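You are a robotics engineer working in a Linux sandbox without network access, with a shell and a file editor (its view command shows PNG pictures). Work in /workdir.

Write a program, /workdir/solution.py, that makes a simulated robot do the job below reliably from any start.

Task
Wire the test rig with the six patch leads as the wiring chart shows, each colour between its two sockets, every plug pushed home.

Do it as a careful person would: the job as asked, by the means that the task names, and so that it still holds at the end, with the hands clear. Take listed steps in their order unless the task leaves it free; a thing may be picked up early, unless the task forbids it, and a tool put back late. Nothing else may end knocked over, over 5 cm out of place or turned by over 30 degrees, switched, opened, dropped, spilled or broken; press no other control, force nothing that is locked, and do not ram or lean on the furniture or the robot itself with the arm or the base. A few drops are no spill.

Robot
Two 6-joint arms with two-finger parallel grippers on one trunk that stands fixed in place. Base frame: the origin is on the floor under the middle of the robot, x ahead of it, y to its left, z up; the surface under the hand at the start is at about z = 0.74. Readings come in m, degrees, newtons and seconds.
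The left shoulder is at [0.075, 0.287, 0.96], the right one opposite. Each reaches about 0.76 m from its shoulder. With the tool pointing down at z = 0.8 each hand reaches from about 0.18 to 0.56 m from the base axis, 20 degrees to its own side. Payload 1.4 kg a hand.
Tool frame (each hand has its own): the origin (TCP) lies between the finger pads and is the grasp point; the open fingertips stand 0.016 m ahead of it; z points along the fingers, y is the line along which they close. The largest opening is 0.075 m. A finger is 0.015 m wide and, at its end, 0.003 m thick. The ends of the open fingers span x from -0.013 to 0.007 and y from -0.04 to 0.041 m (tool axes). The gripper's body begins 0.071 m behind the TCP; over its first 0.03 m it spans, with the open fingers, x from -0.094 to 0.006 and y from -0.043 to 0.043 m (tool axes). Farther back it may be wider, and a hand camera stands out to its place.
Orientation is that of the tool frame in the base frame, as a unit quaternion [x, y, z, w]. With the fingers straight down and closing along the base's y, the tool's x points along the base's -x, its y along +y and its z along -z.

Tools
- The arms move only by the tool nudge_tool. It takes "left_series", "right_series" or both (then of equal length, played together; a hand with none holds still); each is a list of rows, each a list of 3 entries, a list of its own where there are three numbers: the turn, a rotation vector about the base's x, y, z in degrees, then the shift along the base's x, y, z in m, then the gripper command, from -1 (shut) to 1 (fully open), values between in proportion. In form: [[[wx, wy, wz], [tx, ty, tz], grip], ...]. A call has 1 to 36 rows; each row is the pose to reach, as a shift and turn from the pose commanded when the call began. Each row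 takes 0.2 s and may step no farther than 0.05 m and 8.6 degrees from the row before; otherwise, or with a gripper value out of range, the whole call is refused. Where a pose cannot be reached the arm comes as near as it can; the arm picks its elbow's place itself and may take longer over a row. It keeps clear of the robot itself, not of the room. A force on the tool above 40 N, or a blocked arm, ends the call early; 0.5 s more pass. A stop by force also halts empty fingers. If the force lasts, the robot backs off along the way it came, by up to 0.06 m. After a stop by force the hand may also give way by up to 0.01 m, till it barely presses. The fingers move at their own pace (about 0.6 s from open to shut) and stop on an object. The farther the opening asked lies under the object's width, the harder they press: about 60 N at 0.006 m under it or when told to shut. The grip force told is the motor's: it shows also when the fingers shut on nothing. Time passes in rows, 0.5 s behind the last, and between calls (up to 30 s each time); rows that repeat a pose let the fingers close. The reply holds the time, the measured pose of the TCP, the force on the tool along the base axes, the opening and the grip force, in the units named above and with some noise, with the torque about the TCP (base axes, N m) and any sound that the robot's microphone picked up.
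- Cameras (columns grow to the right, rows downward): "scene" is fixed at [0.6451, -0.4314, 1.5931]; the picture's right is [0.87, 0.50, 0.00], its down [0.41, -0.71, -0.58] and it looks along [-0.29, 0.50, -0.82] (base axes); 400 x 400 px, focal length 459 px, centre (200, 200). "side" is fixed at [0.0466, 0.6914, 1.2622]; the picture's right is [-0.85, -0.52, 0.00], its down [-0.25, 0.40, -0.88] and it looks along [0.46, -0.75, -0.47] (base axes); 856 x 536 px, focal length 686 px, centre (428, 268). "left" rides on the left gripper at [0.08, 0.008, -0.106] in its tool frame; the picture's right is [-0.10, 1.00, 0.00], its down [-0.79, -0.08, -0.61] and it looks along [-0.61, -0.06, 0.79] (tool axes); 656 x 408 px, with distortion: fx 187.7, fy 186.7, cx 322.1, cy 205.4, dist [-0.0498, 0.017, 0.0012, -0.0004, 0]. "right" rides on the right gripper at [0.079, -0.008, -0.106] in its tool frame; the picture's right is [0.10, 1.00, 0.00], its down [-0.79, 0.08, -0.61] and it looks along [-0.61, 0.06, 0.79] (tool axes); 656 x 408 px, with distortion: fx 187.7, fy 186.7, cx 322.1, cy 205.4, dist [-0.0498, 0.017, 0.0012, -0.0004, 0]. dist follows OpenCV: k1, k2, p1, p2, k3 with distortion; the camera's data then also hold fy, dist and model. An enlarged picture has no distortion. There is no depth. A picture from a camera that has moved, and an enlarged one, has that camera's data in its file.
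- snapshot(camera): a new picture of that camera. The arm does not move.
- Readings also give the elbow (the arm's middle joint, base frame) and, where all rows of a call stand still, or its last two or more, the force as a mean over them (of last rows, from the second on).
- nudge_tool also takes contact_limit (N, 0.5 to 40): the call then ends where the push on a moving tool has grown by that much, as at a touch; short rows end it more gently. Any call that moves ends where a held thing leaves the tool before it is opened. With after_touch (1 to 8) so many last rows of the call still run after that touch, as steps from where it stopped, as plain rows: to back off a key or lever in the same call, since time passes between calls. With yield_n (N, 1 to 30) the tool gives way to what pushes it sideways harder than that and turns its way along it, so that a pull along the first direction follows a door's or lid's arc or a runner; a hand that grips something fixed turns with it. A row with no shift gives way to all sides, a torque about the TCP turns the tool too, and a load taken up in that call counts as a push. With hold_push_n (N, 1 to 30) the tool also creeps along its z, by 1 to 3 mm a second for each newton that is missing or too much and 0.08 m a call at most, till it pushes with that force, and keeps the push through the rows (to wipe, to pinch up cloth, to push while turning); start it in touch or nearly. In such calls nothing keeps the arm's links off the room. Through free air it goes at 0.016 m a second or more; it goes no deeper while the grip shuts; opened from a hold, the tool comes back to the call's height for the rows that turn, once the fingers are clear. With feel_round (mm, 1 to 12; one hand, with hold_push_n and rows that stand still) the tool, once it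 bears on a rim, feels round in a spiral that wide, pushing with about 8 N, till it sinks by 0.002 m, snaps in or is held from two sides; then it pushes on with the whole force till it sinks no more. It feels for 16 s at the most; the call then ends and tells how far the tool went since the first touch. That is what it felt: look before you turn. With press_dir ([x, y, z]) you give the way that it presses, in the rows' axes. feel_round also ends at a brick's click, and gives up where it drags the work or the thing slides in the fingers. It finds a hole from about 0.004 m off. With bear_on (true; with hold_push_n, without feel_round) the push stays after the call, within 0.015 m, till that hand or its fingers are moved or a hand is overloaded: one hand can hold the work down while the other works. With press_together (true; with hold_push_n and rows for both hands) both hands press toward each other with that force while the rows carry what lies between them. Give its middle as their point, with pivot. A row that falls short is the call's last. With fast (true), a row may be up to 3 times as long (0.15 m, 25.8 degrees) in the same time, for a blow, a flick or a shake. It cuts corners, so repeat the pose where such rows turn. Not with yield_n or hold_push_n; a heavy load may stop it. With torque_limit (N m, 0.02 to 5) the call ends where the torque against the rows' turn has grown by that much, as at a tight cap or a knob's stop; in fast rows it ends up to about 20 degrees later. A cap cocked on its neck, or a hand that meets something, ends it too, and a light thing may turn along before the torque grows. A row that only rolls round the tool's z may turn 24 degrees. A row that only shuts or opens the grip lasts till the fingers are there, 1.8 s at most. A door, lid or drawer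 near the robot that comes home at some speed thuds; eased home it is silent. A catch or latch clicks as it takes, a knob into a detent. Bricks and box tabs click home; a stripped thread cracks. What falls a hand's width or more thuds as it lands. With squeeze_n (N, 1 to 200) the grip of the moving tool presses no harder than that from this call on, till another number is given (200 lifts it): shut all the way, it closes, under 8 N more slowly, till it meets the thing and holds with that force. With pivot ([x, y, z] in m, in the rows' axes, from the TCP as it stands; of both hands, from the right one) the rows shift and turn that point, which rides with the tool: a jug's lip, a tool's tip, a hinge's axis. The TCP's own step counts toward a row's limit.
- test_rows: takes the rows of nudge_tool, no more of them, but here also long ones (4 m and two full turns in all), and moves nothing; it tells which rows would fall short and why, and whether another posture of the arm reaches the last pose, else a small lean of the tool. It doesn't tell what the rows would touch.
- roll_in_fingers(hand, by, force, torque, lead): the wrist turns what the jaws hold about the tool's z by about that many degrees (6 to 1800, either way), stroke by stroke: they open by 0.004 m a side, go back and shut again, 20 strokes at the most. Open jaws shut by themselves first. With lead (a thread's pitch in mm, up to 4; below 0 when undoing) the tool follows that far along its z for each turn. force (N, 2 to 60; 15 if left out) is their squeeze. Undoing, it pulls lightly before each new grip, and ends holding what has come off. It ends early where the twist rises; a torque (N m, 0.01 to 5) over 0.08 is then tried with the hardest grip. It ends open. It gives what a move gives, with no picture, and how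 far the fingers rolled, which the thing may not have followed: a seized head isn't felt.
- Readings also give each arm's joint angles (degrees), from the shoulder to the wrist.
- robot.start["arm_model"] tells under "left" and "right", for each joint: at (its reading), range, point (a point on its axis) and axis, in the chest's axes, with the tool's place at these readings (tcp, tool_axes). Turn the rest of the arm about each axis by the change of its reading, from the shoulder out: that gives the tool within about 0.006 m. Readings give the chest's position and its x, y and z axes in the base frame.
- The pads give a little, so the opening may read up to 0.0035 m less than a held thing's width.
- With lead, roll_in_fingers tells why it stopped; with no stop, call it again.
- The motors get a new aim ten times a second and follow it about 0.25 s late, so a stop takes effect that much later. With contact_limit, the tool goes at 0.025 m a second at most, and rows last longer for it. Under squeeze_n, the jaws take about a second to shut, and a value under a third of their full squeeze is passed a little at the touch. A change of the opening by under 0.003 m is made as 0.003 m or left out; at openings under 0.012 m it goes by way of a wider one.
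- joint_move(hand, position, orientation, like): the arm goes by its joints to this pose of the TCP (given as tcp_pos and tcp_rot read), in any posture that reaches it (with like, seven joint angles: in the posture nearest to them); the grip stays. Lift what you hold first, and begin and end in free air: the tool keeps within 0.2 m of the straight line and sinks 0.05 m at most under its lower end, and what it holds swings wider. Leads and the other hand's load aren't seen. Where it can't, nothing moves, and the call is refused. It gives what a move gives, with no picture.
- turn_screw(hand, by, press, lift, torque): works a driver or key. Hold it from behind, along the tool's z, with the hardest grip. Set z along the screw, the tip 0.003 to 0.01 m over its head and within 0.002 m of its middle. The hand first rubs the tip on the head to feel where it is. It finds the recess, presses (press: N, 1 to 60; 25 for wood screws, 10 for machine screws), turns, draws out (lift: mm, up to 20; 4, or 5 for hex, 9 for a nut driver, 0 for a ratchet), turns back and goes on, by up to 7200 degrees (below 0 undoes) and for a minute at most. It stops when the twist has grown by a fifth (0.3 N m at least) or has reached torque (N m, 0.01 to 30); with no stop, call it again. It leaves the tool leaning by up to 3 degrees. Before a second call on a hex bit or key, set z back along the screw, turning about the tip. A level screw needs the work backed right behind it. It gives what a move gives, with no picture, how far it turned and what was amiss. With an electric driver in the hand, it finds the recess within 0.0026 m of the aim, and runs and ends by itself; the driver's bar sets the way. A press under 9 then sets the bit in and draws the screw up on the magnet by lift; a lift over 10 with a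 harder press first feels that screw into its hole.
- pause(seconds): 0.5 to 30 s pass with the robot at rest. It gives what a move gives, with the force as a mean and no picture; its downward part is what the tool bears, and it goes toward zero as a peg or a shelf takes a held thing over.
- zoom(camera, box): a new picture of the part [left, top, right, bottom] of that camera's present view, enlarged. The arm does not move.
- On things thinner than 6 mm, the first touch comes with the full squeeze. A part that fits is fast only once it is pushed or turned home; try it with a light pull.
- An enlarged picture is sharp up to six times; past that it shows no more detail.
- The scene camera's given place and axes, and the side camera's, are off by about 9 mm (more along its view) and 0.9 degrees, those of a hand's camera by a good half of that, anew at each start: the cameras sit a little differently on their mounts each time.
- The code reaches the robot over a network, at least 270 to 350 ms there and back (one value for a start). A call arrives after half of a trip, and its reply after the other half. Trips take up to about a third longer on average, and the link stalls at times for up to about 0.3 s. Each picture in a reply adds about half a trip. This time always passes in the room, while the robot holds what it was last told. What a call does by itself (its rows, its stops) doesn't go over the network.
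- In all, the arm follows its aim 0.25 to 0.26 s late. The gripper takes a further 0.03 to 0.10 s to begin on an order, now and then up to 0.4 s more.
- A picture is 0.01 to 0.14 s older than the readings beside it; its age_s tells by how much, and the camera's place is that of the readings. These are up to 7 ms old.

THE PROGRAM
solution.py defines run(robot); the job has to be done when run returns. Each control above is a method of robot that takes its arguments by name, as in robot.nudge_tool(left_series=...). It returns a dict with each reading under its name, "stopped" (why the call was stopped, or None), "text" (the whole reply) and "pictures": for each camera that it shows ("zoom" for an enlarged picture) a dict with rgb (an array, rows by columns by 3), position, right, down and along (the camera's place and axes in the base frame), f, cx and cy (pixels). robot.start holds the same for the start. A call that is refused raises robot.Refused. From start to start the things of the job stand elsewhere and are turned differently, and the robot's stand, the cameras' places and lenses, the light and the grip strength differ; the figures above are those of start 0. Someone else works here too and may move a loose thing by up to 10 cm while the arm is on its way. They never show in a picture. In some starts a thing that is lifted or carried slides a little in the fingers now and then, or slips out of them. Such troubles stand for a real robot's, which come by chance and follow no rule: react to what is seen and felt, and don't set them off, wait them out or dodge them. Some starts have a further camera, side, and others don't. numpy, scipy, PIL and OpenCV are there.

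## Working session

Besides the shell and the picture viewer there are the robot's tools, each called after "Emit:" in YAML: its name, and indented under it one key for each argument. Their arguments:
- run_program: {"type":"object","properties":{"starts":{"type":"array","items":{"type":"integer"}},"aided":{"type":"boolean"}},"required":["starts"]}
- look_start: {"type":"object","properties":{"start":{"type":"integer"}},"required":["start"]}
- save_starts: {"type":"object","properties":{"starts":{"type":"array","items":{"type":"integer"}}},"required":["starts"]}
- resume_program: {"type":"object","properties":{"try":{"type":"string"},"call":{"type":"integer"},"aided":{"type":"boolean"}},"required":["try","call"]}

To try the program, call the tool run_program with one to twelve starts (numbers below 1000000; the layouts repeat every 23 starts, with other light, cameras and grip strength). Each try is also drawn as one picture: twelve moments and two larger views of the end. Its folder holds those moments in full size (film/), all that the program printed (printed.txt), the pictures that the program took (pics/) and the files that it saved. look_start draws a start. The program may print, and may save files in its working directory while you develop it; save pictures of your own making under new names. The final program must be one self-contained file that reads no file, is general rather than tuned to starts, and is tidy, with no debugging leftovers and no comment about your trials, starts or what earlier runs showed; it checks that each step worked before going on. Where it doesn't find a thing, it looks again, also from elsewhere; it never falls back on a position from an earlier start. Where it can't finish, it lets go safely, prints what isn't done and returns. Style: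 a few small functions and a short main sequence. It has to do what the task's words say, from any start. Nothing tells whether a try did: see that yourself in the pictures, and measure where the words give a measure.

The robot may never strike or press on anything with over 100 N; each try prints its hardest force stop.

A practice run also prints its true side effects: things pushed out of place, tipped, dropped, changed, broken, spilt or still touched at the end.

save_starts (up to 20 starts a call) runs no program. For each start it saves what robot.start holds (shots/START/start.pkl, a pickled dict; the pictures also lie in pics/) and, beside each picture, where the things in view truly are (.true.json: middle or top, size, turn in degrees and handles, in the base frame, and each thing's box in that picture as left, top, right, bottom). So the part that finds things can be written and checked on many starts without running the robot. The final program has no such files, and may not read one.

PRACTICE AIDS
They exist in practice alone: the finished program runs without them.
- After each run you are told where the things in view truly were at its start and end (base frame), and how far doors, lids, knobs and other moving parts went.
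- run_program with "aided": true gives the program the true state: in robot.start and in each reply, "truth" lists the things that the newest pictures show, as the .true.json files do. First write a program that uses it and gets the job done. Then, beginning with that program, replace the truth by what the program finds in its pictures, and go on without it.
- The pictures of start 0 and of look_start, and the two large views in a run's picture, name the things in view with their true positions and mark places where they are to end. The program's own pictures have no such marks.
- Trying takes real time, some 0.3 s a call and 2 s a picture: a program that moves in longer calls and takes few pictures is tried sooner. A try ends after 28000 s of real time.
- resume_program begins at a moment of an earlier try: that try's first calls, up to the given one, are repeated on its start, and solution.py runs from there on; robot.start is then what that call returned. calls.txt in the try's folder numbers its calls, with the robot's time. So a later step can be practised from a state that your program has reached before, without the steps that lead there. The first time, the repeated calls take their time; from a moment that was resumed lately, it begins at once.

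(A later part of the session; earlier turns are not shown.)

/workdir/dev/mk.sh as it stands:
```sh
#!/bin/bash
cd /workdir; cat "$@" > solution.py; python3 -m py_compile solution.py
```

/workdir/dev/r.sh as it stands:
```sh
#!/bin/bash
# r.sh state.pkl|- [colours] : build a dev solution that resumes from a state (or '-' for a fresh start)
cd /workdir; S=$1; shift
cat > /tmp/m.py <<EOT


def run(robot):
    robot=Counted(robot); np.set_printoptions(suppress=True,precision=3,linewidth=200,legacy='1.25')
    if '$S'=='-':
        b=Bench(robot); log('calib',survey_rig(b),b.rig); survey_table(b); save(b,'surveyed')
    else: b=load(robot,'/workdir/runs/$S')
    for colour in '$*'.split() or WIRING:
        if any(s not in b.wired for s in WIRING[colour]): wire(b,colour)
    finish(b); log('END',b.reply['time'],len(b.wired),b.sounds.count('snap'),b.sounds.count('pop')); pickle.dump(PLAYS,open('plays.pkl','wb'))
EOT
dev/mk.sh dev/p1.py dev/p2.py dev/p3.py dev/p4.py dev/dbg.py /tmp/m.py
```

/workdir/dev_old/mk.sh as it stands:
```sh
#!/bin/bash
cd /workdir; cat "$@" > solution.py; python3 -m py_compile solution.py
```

```bash
cd /workdir && wc -l dev/p*.py dev/dbg.py dev/r.sh dev/mk.sh && cat dev/p1.py
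```

```text
  566 dev/p1.py
  125 dev/p2.py
  465 dev/p3.py
   92 dev/p4.py
   98 dev/dbg.py
   16 dev/r.sh
    2 dev/mk.sh
 1364 total
import contextlib
import functools
import itertools
import re

import cv2
import numpy as np
from scipy.optimize import least_squares
from scipy.spatial.transform import Rotation

X, Y, Z = np.eye(3)
SIDE = {"left": 1, "right": -1}
OTHER = {"left": "right", "right": "left"}

# The arms: link lengths, the TCP as seen from the wrist, joint ranges and the joints' dead bands.
UPPER_ARM, FOREARM, WRIST, ELBOW_BEND = 0.264, 0.2523, 0.074, 13.77
LINKS = (0 * X, 0.02 * X, UPPER_ARM * Z, FOREARM * Z, WRIST * Z, 0 * X)
HINGES = (Z, Y, Y, Y, -X, Z)
TOOL = np.array([0.044, 0.0, 0.1663])
JOINT_MIN = np.array([-148, -88, 25, -88, -88, -118])
JOINT_MAX = np.array([148, 118, 168, 88, 88, 118])
DEAD_BAND = np.array([0.25, 0.68, 0.48, 0.45, 0.4, 0.35])
BACKLASH = np.array([0.15, 0.05, 0.01, 0.03, 0.05, 0.045])
GEAR_GIVE = np.array([0.0, 0.045, 0.04, 0.53, 0.87, 0.0])
MOTOR_GIVE = np.degrees(1 / np.array([80, 80, 80, 10, 10, 10]))

# The points of a hand and its wrist that can meet the trunk, and at two heights the x at which they do.
OUTER_POINTS = np.array([(0.09, 0.0, -0.115), (-0.08, 0.0, -0.085), -TOOL, -TOOL - WRIST * Z, 0 * Z])
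TRUNK_FRONT = ((0.87, 0.92), (0.175, 0.14))

# A hand: its openings; a finger's slanted edge (x) and thickness at places along the tool's z; and points
# on the fingers, the gripper's body and the camera.
FULL_OPENING, OPEN, SHUT = 0.075, 0.022, 0.0
FINGER = np.array([(0.0165, -0.003, 0.003), (0.0, -0.02, 0.006), (-0.02, -0.044, 0.015), (-0.055, -0.094, 0.034)])
HAND_POINTS = np.array([(x, side * (OPEN / 2 + thick), z) for z, back, thick in [*FINGER, *(FINGER[1:] + FINGER[:-1]) / 2]
                        for x in (0.006, back / 2, back) for side in (1, -1)]
                       + [(x, y, z) for x, z in ((-0.094, -0.1), (0.06, -0.09), (0.11, -0.1)) for y in (-0.03, 0.03)])

# What is unknown of an arm, with its usual size: joint zeros (degrees), the shift (mm) and turn
# (degrees) of the camera on its mount, and the shift and tilt of the arm's base.
ERROR_SPREAD = np.array([1.5, 0.6, 0.6, 1.5, 2.0, 1.5] + [4.0] * 3 + [0.35] * 3 + [0.7, 2.0, 0.7] + [0.4, 1.0, 0.01])

# The rig: its sockets in the plane of the box tops, x away from the robot and y to the left.
SOCKETS = {
    "supply +": (0.064, 0.178), "supply -": (0.064, 0.142), "monitor video": (0.064, 0.056),
    "speaker left": (0.064, -0.030), "speaker right": (0.064, -0.074),
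    "ammeter in": (0.0, 0.178), "ammeter out": (0.0, 0.142), "5 V": (0.0, 0.078), "0 V": (0.0, 0.039),
    "video": (0.0, 0.0), "right": (0.0, -0.039), "left": (0.0, -0.078),
}
SOCKET_POINTS = np.array([(x, y, 0.0) for x, y in SOCKETS.values()])
RIG_MIDDLE = np.array([0.032, 0.05, 0.0])
RIG_HEIGHT, RIG_HALF, CHART_FOOT, STANDING_PLUG = 0.036, np.array([0.075, 0.15, 0.0]), 0.15, 0.046
TABLE_GUESS = 0.74
GREY_PATCH = np.array([[(x, y, 0.0) for y in (-0.058, -0.02, 0.02, 0.058)] for x in (-0.006, 0.0, 0.006, 0.012)])
GREY_PATCH_COLOUR = np.array([0.53, 0.54, 0.58])


# ---------------------------------------------------------------- geometry

def dot(a, b):
    return np.sum(a * b, axis=-1)


def distance(a, b):
    return np.linalg.norm(a - b, axis=-1)


def unit(v):
    return np.asarray(v, float) / np.linalg.norm(v, axis=-1, keepdims=True)


def heading(degrees):
    return np.multiply.outer(np.cos(np.radians(degrees)), X) + np.multiply.outer(np.sin(np.radians(degrees)), Y)


def turn(degrees):
    return Rotation.from_rotvec(degrees, degrees=True).as_matrix()


def turn_between(start, end):
    return Rotation.from_matrix(end @ start.T).as_rotvec(degrees=True)


def axes(x, z):
    return np.stack([x, np.cross(z, x), z], axis=-1)


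def leaning(yaw, lean):
    """Tool axes with the camera's side toward yaw, the fingers tipped from straight down toward it by lean."""
    c, s = np.cos(np.radians(lean))[..., None], np.sin(np.radians(lean))[..., None]
    return axes(c * heading(yaw) + s * Z, s * heading(yaw) - c * Z)


def arm_base(hand):
    return np.array([0.06, 0.3 * SIDE[hand], 0.96])


def inverse_kinematics(hand, place, rot):
    wrist, along, across = place - rot @ TOOL - arm_base(hand), rot[..., 2], rot[..., 0]
    swing = np.arctan2(wrist[..., 1], wrist[..., 0])
    out, side = heading(np.degrees(swing)), heading(np.degrees(swing) + 90)
    pitch = np.arctan2(dot(along, out), -along[..., 2]) - np.pi / 2
    u, v = dot(wrist, out) - 0.02 - WRIST * np.cos(pitch), wrist[..., 2] - WRIST * np.sin(pitch)
    bend = np.arccos(np.clip((u * u + v * v - UPPER_ARM ** 2 - FOREARM ** 2) / (2 * UPPER_ARM * FOREARM), -1, 1))
    rise = np.arctan2(v, u) + np.arctan2(FOREARM * np.sin(bend), UPPER_ARM + FOREARM * np.cos(bend))
    unrolled = np.sin(pitch)[..., None] * out - np.cos(pitch)[..., None] * Z
    roll = np.arctan2(dot(np.cross(unrolled, across), along), dot(unrolled, across))
    angles = [swing, np.pi / 2 - rise, bend, rise - bend - pitch, np.arcsin(dot(along, side).clip(-1, 1)), roll]
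    return np.degrees(np.stack(angles, -1)) + [0, 0, ELBOW_BEND, -ELBOW_BEND, 0, 0]


def chain(hand, joints):
    """The tool's place and axes, and each joint's place and axis, for one or many sets of joint angles."""
    angles = joints - np.array([0, 0, ELBOW_BEND, -ELBOW_BEND, 0, 0])
    place, rot, points, hinges = arm_base(hand) + 0 * angles[..., :3], np.eye(3), [], []
    for j, (link, hinge) in enumerate(zip(LINKS, HINGES)):
        place = place + rot @ link
        rot = rot @ turn(angles[..., j, None] * hinge)
        points.append(place)
        hinges.append(rot @ hinge)
    return place + rot @ TOOL, rot, np.stack(points, -2), np.stack(hinges, -2)


def forward_kinematics(hand, joints):
    return chain(hand, joints)[:2]


def levers(hand, joints, point, force):
    """The torque about each joint of a force at a point."""
    points, hinges = chain(hand, joints)[2:]
    return dot(np.cross(point[..., None, :] - points, force), hinges)


def sag(hand, joints):
    """How far each joint gives under the arm's own weight, beyond what it reads."""
    place, rot, points, hinges = chain(hand, joints)
    masses = ((1.3, points[..., 1:3, :].mean(axis=-2), 1), (1.0, points[..., 2:4, :].mean(axis=-2), 2),
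              (0.45, points[..., 3, :], 2), (0.4, points[..., 4, :], 3), (0.9, place + rot @ [-0.04, 0.0, -0.09], 5))
    return GEAR_GIVE * sum(dot(np.cross(middle[..., None, :] - points, -9.8 * mass * Z), hinges) * (np.arange(6) <= last)
                           for mass, middle, last in masses)


def joint_margin(hand, place, rot):
    joints = inverse_kinematics(hand, place, rot)
    return np.minimum(joints - JOINT_MIN, JOINT_MAX - joints).min(axis=-1)


def choices(*ranges):
    """All combinations of the ranges' values, as one array for each range."""
    return [each.ravel() for each in np.meshgrid(*ranges)]


def carried(points, place, rot):
    """Points given in the tool's axes, in the base frame, for one or many poses of the tool."""
    return place[..., None, :] + points @ np.swapaxes(rot, -1, -2)


class View:
    """A picture with the place and axes of the camera that took it."""

    def __init__(self, picture, place=None, rot=None):
        self.picture, self.rgb, self.focal, self.fingers = picture, picture["rgb"], picture["f"], []
        self.centre = np.array([picture["cx"], picture["cy"]]) - 0.5
        self.place = np.asarray(picture["position"]) if place is None else place
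        self.rot = np.column_stack([picture["right"], picture["down"], picture["along"]]) if rot is None else rot

    def pixels(self, points):
        local = (points - self.place) @ self.rot
        return self.centre + self.focal * local[..., :2] / np.maximum(local[..., 2:], 1e-3)

    def relative(self, place, rot):
        """This view in the axes of a tool at this pose."""
        view = View(self.picture, (self.place - place) @ rot, rot.T @ self.rot)
        view.fingers = self.fingers
        return view

    def at_level(self, points, level):
        """Where the lines of sight through the points reach this height."""
        rays = points - self.place
        return self.place + rays * (level - self.place[2]) / rays[..., 2:]

    def sample(self, image, points, beyond=np.nan):
        at = self.pixels(points).astype(np.float32)
        return cv2.remap(image, at[..., 0], at[..., 1], cv2.INTER_LINEAR, borderValue=(beyond,) * 3)


def grid(middle, half_x, half_y, step, rot=np.eye(3)):
    xs, ys = (np.arange(-round(h / step), round(h / step) + 1) * step for h in (half_x, half_y))
    return middle + xs[:, None, None] * rot[:, 0] + ys[None, :, None] * rot[:, 1]


# ---------------------------------------------------------------- finding the rig

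def ring_match(view, points, step):
    """How much the picture looks like a socket's white ring at each point of a level grid."""
    radius = np.linalg.norm(grid(np.zeros(3), 0.009, 0.009, step), axis=2)
    ring = cv2.GaussianBlur(((radius > 0.0032) & (radius < 0.007)).astype(np.float32), (0, 0), 0.7)
    grey = view.sample(view.rgb, points, 0).min(axis=2).astype(np.float32)
    return np.pad(cv2.matchTemplate(grey, ring, cv2.TM_CCOEFF_NORMED), len(ring) // 2)


def match_pattern(found):
    """Pairs (socket, found ring) of the largest set of rings that lies like the rig's sockets."""
    rings, sockets, best = found @ [1, 1j, 0], SOCKET_POINTS @ [1, 1j, 0], []
    for i, j in itertools.combinations(range(len(sockets)), 2):
        if abs(sockets[j] - sockets[i]) < 0.1:
            continue
        scale = (rings[None] - rings[:, None]) / (sockets[j] - sockets[i])
        for a, b in np.argwhere(abs(scale - 1) < 0.45):
            gaps = abs((rings[a] + scale[a, b] * (sockets - sockets[i]))[:, None] - rings)
            pairs = [(k, gap.argmin()) for k, gap in enumerate(gaps) if gap.min() < 0.007]
            best = max(best, pairs, key=len)
    return best


def resect(view, points, pixels):
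    """The view moved to where it shows the points at these pixels."""
    def moved(change):
        return View(view.picture, view.place + change[:3], turn(change[3:] * 100) @ view.rot)
    return moved(least_squares(lambda change: (moved(change).pixels(points) - pixels).ravel(), np.zeros(6),
                               loss="soft_l1", f_scale=0.1).x)


def ring_middle(view, near, rot=np.eye(3)):
    """The exact middle of the socket's ring near this point, and how well it matches."""
    step = 0.00025
    points = grid(near, 0.013, 0.013, step, rot)
    match = ring_match(view, points, step)
    i, j = np.clip(np.unravel_index(match.argmax(), match.shape), 1, len(match) - 2)
    shift = [0.5 * (a - c) / min(a + c - 2 * b, -1e-6) for a, b, c in (match[i - 1:i + 2, j], match[i, j - 1:j + 2])]
    return points[i, j] + step * rot[:, :2] @ shift, match[i, j]


def view_in_rig(view, near):
    """The view with its place and axes in the rig's own frame, or None if too few sockets show."""
    points = grid(near, 0.2, 0.32, 0.001)
    match = ring_match(view, points, 0.001)
    found = points[(match == cv2.dilate(match, np.ones((11, 11)))) & (match > 0.6)]
    pairs = match_pattern(found)
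    if len(pairs) < 8:
        return None
    sockets, rings = SOCKET_POINTS[[k for k, _ in pairs]], found[[k for _, k in pairs]]
    inside = View(view.picture, view.place - rings.mean(axis=0) + sockets.mean(axis=0), view.rot)
    inside = resect(inside, sockets, view.pixels(rings))
    middles, matches = map(np.array, zip(*(ring_middle(inside, socket) for socket in sockets)))
    clear = matches > 0.87
    if clear.sum() < 6 or np.ptp(sockets[clear, 0]) == 0:
        return None
    return resect(inside, sockets[clear], inside.pixels(middles[clear]))


# ---------------------------------------------------------------- the robot

class Arm:
    """One arm: what was last commanded and read, and the errors between its readings and its true pose."""

    def __init__(self, name, start):
        self.name, self.lens = name, start["pictures"][name]
        self.reading, self.slack, self.errors = None, np.zeros(6), np.zeros(len(ERROR_SPREAD))
        self.casts, self.plug = [], None
        self.read(start)
        self.command, self.opening = self.reading, self.width
        place, rot = forward_kinematics(name, self.reading)
        camera = View(self.lens)
        self.mount = rot.T @ (camera.place - place), rot.T @ camera.rot

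    def read(self, reply):
        rot = Rotation.from_quat(reply[self.name + "_tcp_rot"]).as_matrix()
        reading = inverse_kinematics(self.name, np.array(reply[self.name + "_tcp_pos"]), rot)
        if self.reading is not None:
            self.slack = np.clip(self.slack + (reading - self.reading) / BACKLASH.clip(0.1), -1, 1)
        self.reading, self.width = reading, reply[self.name + "_grip_width"]

    def loaded(self, reading):
        return reading + sag(self.name, reading) - BACKLASH * self.slack

    def tool(self, joints, errors):
        place, rot = forward_kinematics(self.name, joints + errors[:6])
        base, tilt = arm_base(self.name), turn(errors[15:])
        return base + errors[12:15] / 1000 + (place - base) @ tilt.T, tilt @ rot

    def camera(self, joints, errors):
        place, rot = self.tool(joints, errors)
        return place + rot @ (self.mount[0] + errors[6:9] / 1000), rot @ turn(errors[9:12]) @ self.mount[1]

    def pose(self):
        return self.tool(self.loaded(self.reading), self.errors)

    def pose_at(self, readings):
        return self.tool(readings + sag(self.name, readings), self.errors)

    def joints_for(self, place, rot):
        """The readings at which the tool truly has this pose."""
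        base, tilt = arm_base(self.name), turn(self.errors[15:])
        joints = inverse_kinematics(self.name, base + (place - base - self.errors[12:15] / 1000) @ tilt, tilt.T @ rot)
        return joints - self.errors[:6] - sag(self.name, joints - self.errors[:6])

    def margin(self, place, rot):
        """How many degrees the joints are from their ends, or the hand from the trunk, at this pose."""
        joints = inverse_kinematics(self.name, place, rot) - self.errors[:6]
        points = carried(OUTER_POINTS, place, rot)
        from_trunk = (points[..., 0] - np.interp(points[..., 2], *TRUNK_FRONT)).min(axis=-1)
        return np.minimum(np.minimum(joints - JOINT_MIN, JOINT_MAX - joints).min(axis=-1), 400 * from_trunk)

    def route(self, place, rot, count, detour=0 * Z):
        """Poses along a line to this pose, bulging by the detour, with the wrist turning as its joints allow."""
        parts = 1 - np.linspace(1, 0, count + 1)[1:, None] ** 1.35
        start, bulge = self.pose()[0], np.minimum(1, 4 * np.minimum(parts, 1 - parts))
        rots = self.pose_at(self.reading + parts * (self.joints_for(place, rot) - self.reading))[1]
        return start + parts * (place - start) + bulge * detour, rots

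    def commands(self, places, rots):
        """Joint commands for these poses that lead the joints by as much as their friction holds them back."""
        band, way = DEAD_BAND + BACKLASH, self.joints_for(places, rots)
        at = self.reading - BACKLASH * self.slack
        lead = np.clip(self.command - at, -1.5 * band, 1.5 * band)
        strain, limits, path = self.command - at - lead, (np.minimum(lead, -band), np.maximum(lead, band)), []
        for k, joints in enumerate(way):
            lead, at = np.clip(lead + 5 * (joints - at), *limits), joints
            path.append(joints + lead + strain * max(0, 1 - 2 * (k + 1) / len(way)))
        return path

    def finger_parts(self):
        """The corners of blocks that make up the fingers."""
        inner = self.width / 2 - 0.0003
        return carried(np.array([[(x, side * y, z) for z, back, thick in FINGER[k:k + 2] for x in (0.006, back)
                                  for y in (inner, inner + thick)] for side in (1, -1) for k in range(3)]), *self.pose())

    def view(self, picture):
        """The picture with the camera's true pose; the camera's given pose serves as a new reading."""
        camera = View(picture)
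        rot = camera.rot @ self.mount[1].T
        self.reading = inverse_kinematics(self.name, camera.place - rot @ self.mount[0], rot)
        return View(picture, *self.camera(self.loaded(self.reading), self.errors))

    def holds(self):
        """Whether the fingers are shut on a plug's body."""
        return self.opening == SHUT and 0.008 < self.width < 0.0135

    def row(self, joints, opening):
        (start, start_rot), (place, rot) = (forward_kinematics(self.name, q) for q in (self.command, joints))
        return [turn_between(start_rot, rot).tolist(), (place - start).tolist(), 2 * opening / FULL_OPENING - 1]

    def allowed(self, path):
        joints = np.array([self.command] + path)
        places, rots = forward_kinematics(self.name, joints)
        turns = np.degrees(Rotation.from_matrix(rots[1:] @ np.swapaxes(rots[:-1], 1, 2)).magnitude())
        return distance(places[1:], places[:-1]).max() < 0.048 and turns.max() < 8.4 and abs(np.diff(joints, axis=0)).max() < 14


class Bench:
    """The robot at the bench: moves, pictures, and the rig's place."""

    def __init__(self, robot):
        self.robot, self.reply, self.sounds = robot, robot.start, []
        self.arms = {name: Arm(name, robot.start) for name in SIDE}
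        self.sightings, self.rig, self.wired, self.lying = [], None, {}, {}

    def play(self, paths):
        """Runs the arms through lists of joint commands of equal length; tells whether they got through."""
        count = len(next(iter(paths.values())))
        for first in range(0, count, 36):
            parts = {self.arms[name]: path[first:first + 36] for name, path in paths.items()}
            series = {arm.name + "_series": [arm.row(q, arm.opening) for q in part] for arm, part in parts.items()}
            before = {arm: (arm.command, arm.reading) for arm in parts}  #D
            self.call(self.robot.nudge_tool, **series)
            for arm, part in parts.items(): PLAYS.append((arm.name, *before[arm], np.array(part), arm.reading, self.reply[arm.name + "_force"], self.reply[arm.name + "_ft_torque"], bool(notes(self.reply))))  #D
            for arm, part in parts.items():
                arm.command = part[-1]
            if self.reply["stopped"] or "out of reach" in self.reply["text"]:
                for name in paths:
                    self.rest(name)
                return False
        return True

    def call(self, tool, **arguments):
        """Uses one of the robot's tools and takes in its readings."""
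        self.reply = tool(**arguments)
        self.sounds += re.findall(r"\b(?:snap|pop)\b", self.reply["text"])
        if notes(self.reply) or self.reply["stopped"]: log("NOTE", self.reply["time"], self.reply["stopped"], notes(self.reply))  #D
        for arm in self.arms.values():
            arm.read(self.reply)

    def rest(self, name):
        """Commands an arm to stay where it is, so that its command is known again."""
        arm = self.arms[name]
        arm.command = arm.reading
        with contextlib.suppress(self.robot.Refused):
            self.call(self.robot.joint_move, hand=name, position=self.reply[name + "_tcp_pos"],
                      orientation=self.reply[name + "_tcp_rot"])

    def follow(self, routes, least=2):
        """Runs the arms along routes, which give a wanted number of poses, in at least so many rows."""
        for count in range(least, 100):
            paths = {name: self.arms[name].commands(*route(count)) for name, route in routes.items()}
            if all(self.arms[name].allowed(path) for name, path in paths.items()):
                return self.play(paths)
        log("NO ROUTE")  #D
        return False

    def move(self, name, pose, step=0.03):
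        """Takes a hand straight to a pose."""
        arm = self.arms[name]
        return self.follow({name: functools.partial(arm.route, *pose)}, int(distance(arm.pose()[0], pose[0]) / step) + 2)

    def shift(self, name, offset, step=0.03):
        place, rot = self.arms[name].pose()
        return self.move(name, (place + offset, rot), step)

    def settle(self, name, pose, within=0.0015):
        """Moves a hand to a pose and corrects it till it is there; tells how far off it stays."""
        for _ in range(3):
            self.move(name, pose, 0.012)
            error = distance(*(carried(0.025 * Z, *each) for each in (pose, self.arms[name].pose())))
            if error < within:
                break
        return error

    def travel(self, **goals):
        """Takes the named hands to their poses by ways that keep clear of the things on the bench."""
        def cost(arm, route):
            poses = route(14)
            return (np.mean(np.maximum(0.07 - self.clearance(*poses), 0) ** 2) * 100
                    + max(3 - arm.margin(*poses).min(), 0) + 0.03 * np.linalg.norm(route.keywords["detour"]))

        return self.follow({name: min((functools.partial(self.arms[name].route, *goal, detour=up * Z - back * X)
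                                       for up in (0, 0.03, 0.06, 0.1) for back in (0, 0.04, 0.08, -0.04)),
                                      key=functools.partial(cost, self.arms[name]))
                            for name, goal in goals.items()})

    def bring(self, name, pose):
        """Takes a hand to a pose, with the other one out of its way."""
        other = OTHER[name]
        if distance(self.arms[other].pose()[0], parked(other)[0]) > 0.03:
            self.travel(**{other: parked(other)})
        return self.travel(**{name: pose})

    def strain(self, name, places, rots, margin=12, gap=0.03):
        """0 for poses with this margin at the joints and this gap round the hand; 1 or more for those with none."""
        return (np.maximum(1 - self.arms[name].margin(places, rots) / margin, 0) ** 2
                + np.maximum(1 - self.clearance(places, rots) / gap, 0) ** 2)

    def clearance(self, places, rots):
        """How far a hand at these poses stays from the boxes, the standing plugs, the chart and the table."""
        points = self.to_rig(carried(HAND_POINTS, places, rots))
        height = points[..., 2] + RIG_HEIGHT
        beside = np.maximum(abs(points - RIG_MIDDLE) - RIG_HALF, 0) * [1, 1, 0]
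        gaps = [height + 0.02, CHART_FOOT + 0.25 * height - points[..., 0],
                np.linalg.norm(beside + points.clip(0) * Z, axis=-1)]
        for socket in self.wired:
            gaps.append(distance(points, [*SOCKETS[socket], 0] + points.clip(0, STANDING_PLUG) * Z) - 0.007)
        return np.min(gaps, axis=(0, -1))

    def grip(self, name, opening):
        arm = self.arms[name]
        arm.opening = opening
        self.play({name: [arm.command] * 2})
        return arm.width

    def look(self, name, point, half):
        """An enlarged picture from a hand's camera, reaching this far to each side of the point."""
        arm = self.arms[name]
        whole = View(arm.lens, *arm.camera(arm.loaded(arm.reading), arm.errors))
        size = np.array(whole.rgb.shape[1::-1])
        reach = np.clip(whole.focal * half / max((point - whole.place) @ whole.rot[:, 2], 0.05), 34, size[1] / 2)
        middle = np.clip(whole.pixels(point), reach, size - reach)
        box = np.round([*(middle - reach), *(middle + reach)]).astype(int).tolist()
        picture = self.robot.zoom(camera=name, box=box)["pictures"]["zoom"]
        if arm.casts:
            picture["rgb"] = (picture["rgb"] / np.median(arm.casts, axis=0)).astype(np.float32)
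        view = arm.view(picture)
        view.fingers = [cv2.convexHull(view.pixels(corners).round().astype(np.int32))
                        for each in self.arms.values() for corners in each.finger_parts()
                        if ((corners - view.place) @ view.rot[:, 2]).min() > 0.02]
        return view

    def from_rig(self, points):
        return points @ turn(self.rig[3] * Z).T + self.rig[:3]

    def to_rig(self, points):
        return (points - self.rig[:3]) @ turn(self.rig[3] * Z)

    def socket(self, name):
        return self.from_rig(np.array([*SOCKETS[name], 0.0]))

    def on_table(self, point):
        """The point at the height of a lying plug's axis."""
        return np.array([point[0], point[1], self.rig[2] - RIG_HEIGHT + PLUG_RADIUS])

    def sight_rig(self, name, near, half):
        view = view_in_rig(self.look(name, near, half), near)
        if view is None:
            return False
        arm = self.arms[name]
        joints = arm.loaded(arm.reading)
        self.sightings.append((arm, joints, view.place, view.rot))
        grey = np.median(view.sample(view.rgb, GREY_PATCH, 0), axis=(0, 1)) / GREY_PATCH_COLOUR
        arm.casts.append(grey / grey[1] * (np.median(arm.casts, axis=0) if arm.casts else 1))
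        if self.rig is None:
            place, rot = arm.camera(joints, arm.errors)
            yaw = turn_between(view.rot, rot)[2]
            self.rig = np.r_[place - rot @ view.rot.T @ view.place, yaw]
        return True

    def calibrate(self):
        """Fits the rig's place and both arms' errors to all sightings of the rig."""
        seen = {arm: [np.array(column) for column in zip(*(s[1:] for s in self.sightings if s[0] is arm))]
                for arm in self.arms.values()}

        def misfit(values):
            rig_rot, parts = turn(values[3] * Z), []
            for (arm, columns), errors in zip(seen.items(), values[4:].reshape(2, -1)):
                parts.append(errors / ERROR_SPREAD)
                if columns:
                    joints, seen_place, seen_rot = columns
                    place, rot = arm.camera(joints, errors)
                    gap = place + 0.13 * rot[..., 2] - (seen_place + 0.13 * seen_rot[..., 2]) @ rig_rot.T - values[:3]
                    twist = Rotation.from_matrix(rot @ np.swapaxes(rig_rot @ seen_rot, 1, 2)).as_rotvec(degrees=True)
                    parts += [np.arcsinh(gap.ravel() / 0.0008) * 2, np.arcsinh(twist.ravel() / 0.14) * 2]
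            return np.concatenate(parts + [[(values[2] - TABLE_GUESS - RIG_HEIGHT) / 0.002]])

        fit = least_squares(misfit, np.concatenate([self.rig] + [arm.errors for arm in seen]), method="lm")
        self.rig = fit.x[:4]
        for arm, errors in zip(seen, fit.x[4:].reshape(2, -1)):
            arm.errors = errors
        return np.sqrt(np.mean(fit.fun ** 2))


def parked(name):
    return np.array([0.3, 0.32 * SIDE[name], 0.98]), leaning(180, 0)


def looking_at(point, rot, away):
    """The tool's pose that has the point in its camera's view, clear of the fingers."""
    return point - rot @ (np.array([0.08, 0.0, -0.106]) + away * unit([-0.25, 0.0, 0.97])), rot


def survey_poses(arm, point, count):
    """Poses that see the point from postures as unlike each other as can be."""
    poses = []
    for yaw, lean, tilt, away in itertools.product(range(0, 360, 15), range(-45, 31, 15), (-22, 0, 22), (0.24, 0.31)):
        place, rot = looking_at(point, leaning(yaw, lean) @ turn(tilt * X), away)
        corners = carried(HAND_POINTS, place, rot)
        if joint_margin(arm.name, place, rot) > 6 and corners[:, 2].min() > 0.85 and corners[:, 0].max() < point[0] + 0.1:
            poses.append((place, rot))
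    joints, chosen = np.array([arm.joints_for(*pose) for pose in poses]), [arm.reading]
    for _ in range(count):
        gaps = np.linalg.norm((joints[:, None] - chosen) * [1.5, 1, 1, 1, 1, 0.6], axis=2)
        chosen.append(joints[gaps.min(axis=1).argmax()])
    chosen = sorted(chosen[1:], key=lambda q: q[5] * SIDE[arm.name])
    return [arm.pose_at(q) for q in chosen]


def survey_rig(bench):
    """Finds the rig, then looks at it from several sides with each hand to learn the arms' errors."""
    near = np.array([0.48, 0.03, TABLE_GUESS + RIG_HEIGHT])
    for name, side in SIDE.items():
        bench.arms[name].opening = SHUT
        bench.move(OTHER[name], parked(OTHER[name]), 0.04)
        bench.move(name, looking_at(near, leaning(180 - side * 20, -20), 0.34), 0.04)
        if bench.sight_rig(name, near, 0.22):
            near = bench.from_rig(RIG_MIDDLE)
        for pose in survey_poses(bench.arms[name], near, 7):
            bench.move(name, pose, 0.04)
            bench.sight_rig(name, near, 0.14)
    return bench.calibrate()
```

```bash
cd /workdir && cat dev/p2.py dev/dbg.py dev/r.sh dev/mk.sh dev/ov.sh dev/ed.py dev/lo.py
```

```text
# ---------------------------------------------------------------- seeing plugs

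# A plug: its pin, and its radius at distances behind the body's front, up to where the cable leaves it.
PIN_LENGTH, PLUG_RADIUS, BODY_LENGTH = 0.016, 0.0059, 0.03
PROFILE = np.array([[0.0, PLUG_RADIUS], [0.027, PLUG_RADIUS], [0.031, 0.0033], [0.037, 0.0022], [0.046, 0.002]])

# Places (mm behind the body's front and beside its axis) that tell a plug's rear from its front, with their weights.
TAIL = np.array([(33, 0, 0.2), (36, 0, 0.2), (40, 0, 0.2), (45, 0, 0.2), (49, 0, 0.2), (36, 5, -0.15), (36, -5, -0.15),
                 (-5, 0, -0.15), (-10, 0, -0.15), (-19, 0, -0.2), (-23, 0, -0.2)]) * [0.001, 0.001, 1]

# The leads' colours: for hue (degrees), saturation and brightness (as a share of the table's), the values at
# which a pixel begins to count, counts fully, still counts fully, and counts no more.
ANY, LIT = (-1000, -999, 999, 1000), (0.17, 0.33, 9, 10)
COLOURS = {
    "red": ((-30, -20, 8, 16), (0.4, 0.65, 2, 3), LIT),
    "orange": ((12, 18, 34, 40), (0.5, 0.78, 2, 3), LIT),
    "yellow": ((36, 42, 64, 72), (0.4, 0.7, 2, 3), LIT),
    "blue": ((195, 208, 245, 255), (0.35, 0.6, 2, 3), LIT),
    "white": (ANY, (-2, -1, 0.09, 0.2), (0.55, 1.0, 9, 10)),
    "black": (ANY, (-2, -1, 0.5, 0.8), (-2, -1, 0.33, 0.72)),
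}
TABLE_COLOUR = ((25, 0.13, 70), (50, 0.35, 300))


def blurred_hsv(view):
    return cv2.cvtColor(cv2.GaussianBlur(np.float32(view.rgb), (0, 0), 0.8), cv2.COLOR_RGB2HSV)


def likeness(view, colour):
    """From 0 to 1, how much each pixel has this lead's colour; unknown where a finger is in the way."""
    hsv = blurred_hsv(view)
    table = np.median(np.r_[hsv[cv2.inRange(hsv, *TABLE_COLOUR) > 0, 2], [150] * 2000])
    channels = (hsv[..., 0] + 60) % 360 - 60, hsv[..., 1], hsv[..., 2] / table
    seen = np.float32(np.min([np.interp(c, ends, (0, 1, 1, 0)) for c, ends in zip(channels, COLOURS[colour])], axis=0))
    for finger in view.fingers:
        cv2.fillConvexPoly(seen, finger, np.nan)
    return seen


def plug_match(coloured, crowded, degrees, step):
    """At each point of a picture from above, how much it looks like a plug's middle with the pin toward this heading."""
    points = grid(np.zeros(3), 0.04, 0.04, step)
    behind, aside = BODY_LENGTH / 2 - points @ heading(degrees), abs(points @ heading(degrees + 90))
    near = (behind > -0.024) & (behind < PROFILE[-1, 0]) & (aside < PLUG_RADIUS + 0.005)
    inside = (behind > 0) & (aside < np.interp(behind, *PROFILE.T) + 0.0003)
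    shape = near * (inside - inside[near].mean()) / inside[near].std()
    mean, square, product, crowd = (cv2.filter2D(image, -1, np.float32(kernel / near.sum())) for image, kernel in (
        (coloured, near), (coloured ** 2, near), (coloured, shape), (crowded, near & ~inside)))
    return product / np.sqrt(square - mean * mean + 0.008) - crowd


def lying_plugs(view, colour, middle, half):
    """What looks like a plug lying on the table round this point, as (match, body's middle, pin's direction), best first."""
    step, angles = 0.0015, np.arange(0, 360, 10)
    points = grid(middle, half, half, step)
    seen = view.sample(likeness(view, colour), points)
    off_table = view.sample(np.float32(cv2.inRange(blurred_hsv(view), *TABLE_COLOUR) == 0), points)
    crowded = np.where(np.isnan(seen), 0.6, 0.25 * off_table)
    matches = np.array([plug_match(np.nan_to_num(seen), crowded, angle, step) for angle in angles])
    best = matches.max(axis=0)
    peaks = np.argwhere((best == cv2.dilate(best, np.ones((13, 13)))) & (best > 0.5))
    return sorted(((best[i, j], points[i, j], heading(angles[matches[:, i, j].argmax()])) for i, j in peaks),
                  key=lambda found: -found[0])


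def outline(fronts, ways, eye):
    """Points on the outline of a plug's body as seen from the eye, the last eight on its front, and their normals."""
    toward = unit(eye - fronts)
    aside, facing = unit(np.cross(ways, toward)), dot(ways, toward)[..., None]
    onward, outward = np.cross(toward, aside), -np.sign(facing) * np.cross(aside, ways)
    pairs = [(fronts - behind * ways + PLUG_RADIUS * side, side)
             for side in (aside, -aside) for behind in np.linspace(0.002, 0.025, 12)]
    pairs += [(fronts + PLUG_RADIUS * (np.cos(angle) * outward + np.sin(angle) * aside),
               unit(np.cos(angle) * onward + abs(facing) * np.sin(angle) * aside))
              for angle in np.radians([-50, -42, -34, -26, 26, 34, 42, 50])]
    return [np.stack(column, axis=-2) for column in zip(*pairs)]


def body_match(view, seen, fronts, ways):
    """For many guesses of a plug's pose, up to 1, how well the colour lies inside the outline and not outside."""
    points, normals = outline(fronts, ways, view.place)
    inside, outside = (view.sample(seen, points + gap * normals) for gap in (-0.0013, 0.0013))
    match = np.nan_to_num(np.where(np.isnan(outside), np.minimum(2 * inside - 1, 0), 1.3 * inside - outside - 0.3))
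    tail = view.sample(seen, fronts[:, None] - TAIL[:, :1] * ways[:, None] + TAIL[:, 1:2] * normals[:, :1])
    return 0.5 * match[:, :-8].mean(axis=1) + 0.25 * match[:, -8:].mean(axis=1) + 0.25 * np.nan_to_num(tail) @ TAIL[:, 2]


def edges(view, seen, points, normals, reach):
    """Planes through the camera and the colour's edge near each point, and how sharp each edge is."""
    offsets = np.arange(-reach - 0.0008, reach + 0.00081, 0.0001)
    rows = view.sample(seen, points[:, None] + offsets[:, None] * normals[:, None])
    drop = np.nan_to_num(np.lib.stride_tricks.sliding_window_view(rows, 17, axis=1) @ np.sign(np.arange(8, -9, -1)) / 8)
    found = points + offsets[8:-8][drop.argmax(axis=1), None] * normals
    rays = unit(found - view.place)
    return normals - rays * dot(normals, rays)[:, None], np.clip(3 * drop.max(axis=1) - 0.6, 0, 1)


def fit_plug(views, colour, fronts, ways, doubt, known):
    """The plug's front and direction that fit the views, how well it matches, and the share of its front's edge found.

    It starts from the best of many guesses, each with its doubt; known(front, way) gives further misfits in mm."""
    seen = [likeness(view, colour) for view in views]

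    def match(fronts, ways):
        return np.mean([body_match(view, image, fronts, ways) for view, image in zip(views, seen)], axis=0)

    best = np.argmax(match(fronts, ways) - doubt)
    front, way = fronts[best], ways[best]
    for reach in (0.0025, 0.0015, 0.001):
        found = [edges(view, image, *outline(front, way, view.place), reach) for view, image in zip(views, seen)]
        planes, sharp = map(np.array, zip(*found))

        def gaps(values):
            return 1000 * dot(planes, [outline(values[:3], unit(values[3:]), view.place)[0] - view.place for view in views])

        def misfit(values):
            return np.r_[(np.arcsinh(3 * gaps(values)) / 3 * sharp).ravel(), known(values[:3], unit(values[3:])),
                         20 * (values - np.r_[front, 0.03 * way])]

        values = least_squares(misfit, np.r_[front, 0.03 * way], method="lm", max_nfev=100).x
        front, way = values[:3], unit(values[3:])
    overlay(views, seen, front, way, colour)  #D
    return front, way, match(front[None], way[None])[0], ((abs(gaps(values)) < 0.6) & (sharp > 0.3))[:, -8:].mean()


import pickle, time
LOG=open('log.txt','w')
def log(*a):
    print(*[np.round(x,4).tolist() if isinstance(x,(np.ndarray,np.floating)) else x for x in a],file=LOG,flush=True)
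def fixed(robot,cam,point,half):
    v=View(robot.start['pictures'][cam]) if cam in robot.start['pictures'] else View(robot.snapshot(camera=cam)['pictures'][cam])
    size=np.array(v.rgb.shape[1::-1]); r=np.clip(v.focal*half/((point-v.place)@v.rot[:,2]),20,size[1]/2); m=np.clip(v.pixels(point),r,size-r)
    return robot.zoom(camera=cam,box=np.round([*(m-r),*(m+r)]).astype(int).tolist())
def state(b,name,tag=''):
    a=b.arms[name]; r=b.reply
    log(tag,r['time'],name,a.pose()[0],'F',r[name+'_force'],'T',r[name+'_ft_torque'],'w',a.width,r[name+'_grasp_force'],'cmd-q',(a.command-a.reading).round(2),r['stopped'] or '',[l for l in r['text'].split('\n') if not l.startswith(('left_','right_','chest','time','left joints','right joints'))] or '')
def keep(b,fn='bench.pkl'):
    pickle.dump(dict(rig=b.rig,arms={n:(a.errors,a.mount,a.command,a.opening,a.casts,a.plug) for n,a in b.arms.items()},sight=[(s[0].name,)+s[1:] for s in b.sightings]),open(fn,'wb'))
def restore(robot,fn):
    d=pickle.load(open(fn,'rb'))
    for n in ('left','right','side','scene'):
        robot.start.setdefault('pictures',{})[n]=robot.snapshot(camera=n)['pictures'][n]
    robot.start.update({k:v for k,v in robot.pause(seconds=0.5).items() if k!='pictures'})
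    b=Bench(robot); b.rig=d['rig']; b.reply=robot.start
    for n,a in b.arms.items(): a.errors,a.mount,a.command,a.opening,a.casts,a.plug=(d['arms'][n]+(None,))[:6]
    b.sightings=[(b.arms[s[0]],)+s[1:] for s in d['sight']]
    return b
def true_plugs(reply,colour):
    out=[]
    for t in reply.get('truth',[]):
        if t['name']==colour+' plug':
            u=heading(t['yaw']-90); out.append((np.array(t['centre'])+0.009*u,u))
    return out
def tr(b,colour,tag='',name=None,cam='side'):
    r=b.robot.snapshot(camera=cam)
    ts=[t for t in r.get('truth',[]) if t['name']==colour+' plug']
    log('  truth',tag,[(t['centre'],t['yaw'],t.get('tilt')) for t in ts], b.arms[name].pose()[0] if name else '', b.arms[name].width if name else '')
def level(b): return b.rig[2]-RIG_HEIGHT+PLUG_RADIUS
def qfind(b,name,colour,near,half=0.08,move=True):
    near=np.array([near[0],near[1],level(b)]); z=level(b)
    if move:
        poses=[looking_at(near,leaning(180+SIDE[name]*y,l),0.22) for y in (0,-30,30,-60) for l in (-10,-25,5)]
        b.move(**{name:max(poses,key=lambda p:min(joint_margin(name,*p),15))})
    v=b.look(name,near,half); out=[]
    for m,f,u in lying_plugs(v,colour,near,half):
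        out.append(fit_plug([v],[likeness(v.rgb,colour)],f,u,lambda f,u:[3000*(f[2]-z),100*u[2]]))
    log('found',[(f.round(4).tolist(),u.round(2).tolist(),q) for f,u,q in out])
    return out
def watch(b,name,point,yaws=None,leans=(-45,-35,-55),dist=0.26):
    yaws=yaws or (110,100,120,90,130,140)
    for y in yaws:
        for l in leans:
            p=looking_at(point,leaning(180+SIDE[name]*(y-180),l),dist)
            if joint_margin(name,*p)>4 and above_things(*p,0.775):
                b.move(**{name:p}); return True
    log('no watch pose')

SHOT=[0]
def overlay(views,seen,f,u,tag=''):
    ims=[]
    for v,sn in zip(views,seen):
        im=np.ascontiguousarray(np.clip(v.rgb*1.25,0,255).astype(np.uint8)[...,::-1])
        cs,_=cv2.findContours(np.isnan(sn).astype(np.uint8),cv2.RETR_EXTERNAL,cv2.CHAIN_APPROX_SIMPLE); cv2.drawContours(im,[c for c in cs if len(c)>8],-1,(255,0,255),1)
        if f is not None:
            for p in v.pixels(np.vstack([outline(f,u,v.place)[0],f+u*PIN_LENGTH,f-u*0.03])): cv2.circle(im,tuple(np.clip(np.round(p),-999,999).astype(int).tolist()),2,(0,255,0),-1)
        ims.append(im[:,122:534])
    SHOT[0]+=1; cv2.imwrite('o%03d_%s.jpg'%(SHOT[0],tag),np.hstack(ims)); dump('o%03d.pkl'%SHOT[0],views,f,u,dict(colour=tag))
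TRUTH={}
def dump(fn,views,f=None,u=None,extra={}):
    pickle.dump(([(dict(v.picture,rgb=cv2.imencode('.jpg',np.clip(v.rgb*0.85,0,255).astype(np.uint8),[1,95])[1]),v.place,v.rot,v.fingers) for v in views],f,u,dict(extra,truth=TRUTH.get('last'))),open(fn,'wb'))
PLAYS=[]
def torques(b,name):
    a=b.arms[name]; p,R,pts,hs=chain(name,a.reading); F,T=np.array(b.reply[name+'_force']),np.array(b.reply[name+'_ft_torque'])
    return dot(np.cross(p-pts,F)+T,hs)

def notes(r): return [l for l in r['text'].split('\n') if not l.startswith(('left_','right_','chest','time','left joints','right joints','stops so far'))]

def scene(b,point,half):
    v=View(b.robot.start['pictures']['scene']); size=np.array(v.rgb.shape[1::-1]); r=np.clip(v.focal*half/((point-v.place)@v.rot[:,2]),20,size[1]/2); m=np.clip(v.pixels(point),r,size-r)
    im=b.robot.zoom(camera='scene',box=np.round([*(m-r),*(m+r)]).astype(int).tolist())['pictures']['zoom']['rgb']
    SHOT[0]+=1; cv2.imwrite('o%03d_scene.jpg'%SHOT[0],im[...,::-1])
CALLS=[0]
class Counted:
    def __init__(s,r): s.r=r; s.start=r.start; s.Refused=r.Refused
    def __getattr__(s,n):
        f=getattr(s.r,n)
        def g(**k):
            CALLS[0]+=1; r=f(**k)
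            if r.get('pictures'): TRUTH['last']=r.get('truth')
            return r
        return g
def save(b,tag):
    d={k:v for k,v in b.__dict__.items() if k!='robot'}; pickle.dump((d_plain(d),b.robot.start['pictures'],CALLS[0]),open(f'state_{CALLS[0]}.pkl','wb')); log('STATE',CALLS[0],tag)
def d_plain(d):
    d=dict(d); d['arms']={n:a.__dict__ for n,a in d['arms'].items()}; d['sightings']=[(s[0].name,)+s[1:] for s in d['sightings']]; return d
def load(robot,fn):
    d,pics,CALLS[0]=pickle.load(open(fn,'rb')); robot.start['pictures']=pics
    b=Bench.__new__(Bench); arms={}
    for n,x in d['arms'].items(): arms[n]=Arm.__new__(Arm); arms[n].__dict__.update(x)
    b.__dict__.update(d); b.arms=arms; b.robot=robot; b.sightings=[(arms[s[0]],)+s[1:] for s in d['sightings']]
    return b
#!/bin/bash
# r.sh state.pkl|- [colours] : build a dev solution that resumes from a state (or '-' for a fresh start)
cd /workdir; S=$1; shift
cat > /tmp/m.py <<EOT


def run(robot):
    robot=Counted(robot); np.set_printoptions(suppress=True,precision=3,linewidth=200,legacy='1.25')
    if '$S'=='-':
        b=Bench(robot); log('calib',survey_rig(b),b.rig); survey_table(b); save(b,'surveyed')
    else: b=load(robot,'/workdir/runs/$S')
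    for colour in '$*'.split() or WIRING:
        if any(s not in b.wired for s in WIRING[colour]): wire(b,colour)
    finish(b); log('END',b.reply['time'],len(b.wired),b.sounds.count('snap'),b.sounds.count('pop')); pickle.dump(PLAYS,open('plays.pkl','wb'))
EOT
dev/mk.sh dev/p1.py dev/p2.py dev/p3.py dev/p4.py dev/dbg.py /tmp/m.py
#!/bin/bash
cd /workdir; cat "$@" > solution.py; python3 -m py_compile solution.py
#!/bin/bash
# ov.sh cols scale pattern... : montage of files in run dir D
cd /workdir; D=${D:-$(ls -td runs/*/ | head -1)}; c=$1; s=$2; shift 2; fs=""; for p in "$@"; do fs="$fs $(ls $D/$p)"; done; python3 dev/mont.py v/a.png $c $s $fs
def edit(fn,*pairs):
    fn='/workdir/dev/'+fn; s=open(fn).read()
    for a,b in zip(pairs[::2],pairs[1::2]):
        assert s.count(a)==1,(s.count(a),a)
        s=s.replace(a,b)
    open(fn,'w').write(s)
def between(fn,start,end,new):
    fn='/workdir/dev/'+fn; s=open(fn).read()
    a=s.index(start); b=s.index(end,a) if end else len(s)
    open(fn,'w').write(s[:a]+new+s[b:])
import pickle,os,glob,sys
os.chdir('/tmp')
exec(open('/workdir/dev/p1.py').read()+open('/workdir/dev/p2.py').read()+open('/workdir/dev/p3.py').read()+open('/workdir/dev/p4.py').read()+open('/workdir/dev/dbg.py').read())
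np.set_printoptions(suppress=True,precision=3,linewidth=200,legacy='1.25')
def overlay(*a): pass
def log(*a): pass
class R0: start={}
def bench_of(fn): return load(R0(),fn)
def lo(fn):
    d=pickle.load(open(fn,'rb')); vs,f,u=d[:3]; out=[]
    for pic,p,r,*rest in vs:
        pic=dict(pic,rgb=cv2.imdecode(pic['rgb'],1).astype(np.float32)/0.85); v=View(pic,p,r); v.fingers=rest[0] if rest else []; out.append(v)
    return out,f,u,(d[3] if len(d)>3 else {})
def strip(v,f,u,colour,step=0.0002):
    aside=unit(np.cross(u,v.place-f)); pts=grid(f-0.012*u,0.04,0.012,step,np.column_stack([u,aside,aside]))
    a=np.clip(v.sample(v.rgb,pts),0,255).astype(np.uint8)[...,::-1]; b=np.repeat((np.nan_to_num(v.sample(likeness(v,colour),pts))*255).astype(np.uint8)[...,None],3,2)
    for im in (a,b):
        for k in (-1,1): im[::4,round(60+k*PLUG_RADIUS/step)]=(0,255,0)
        im[260,::4]=(0,255,0)
    return np.hstack([a,b])
```

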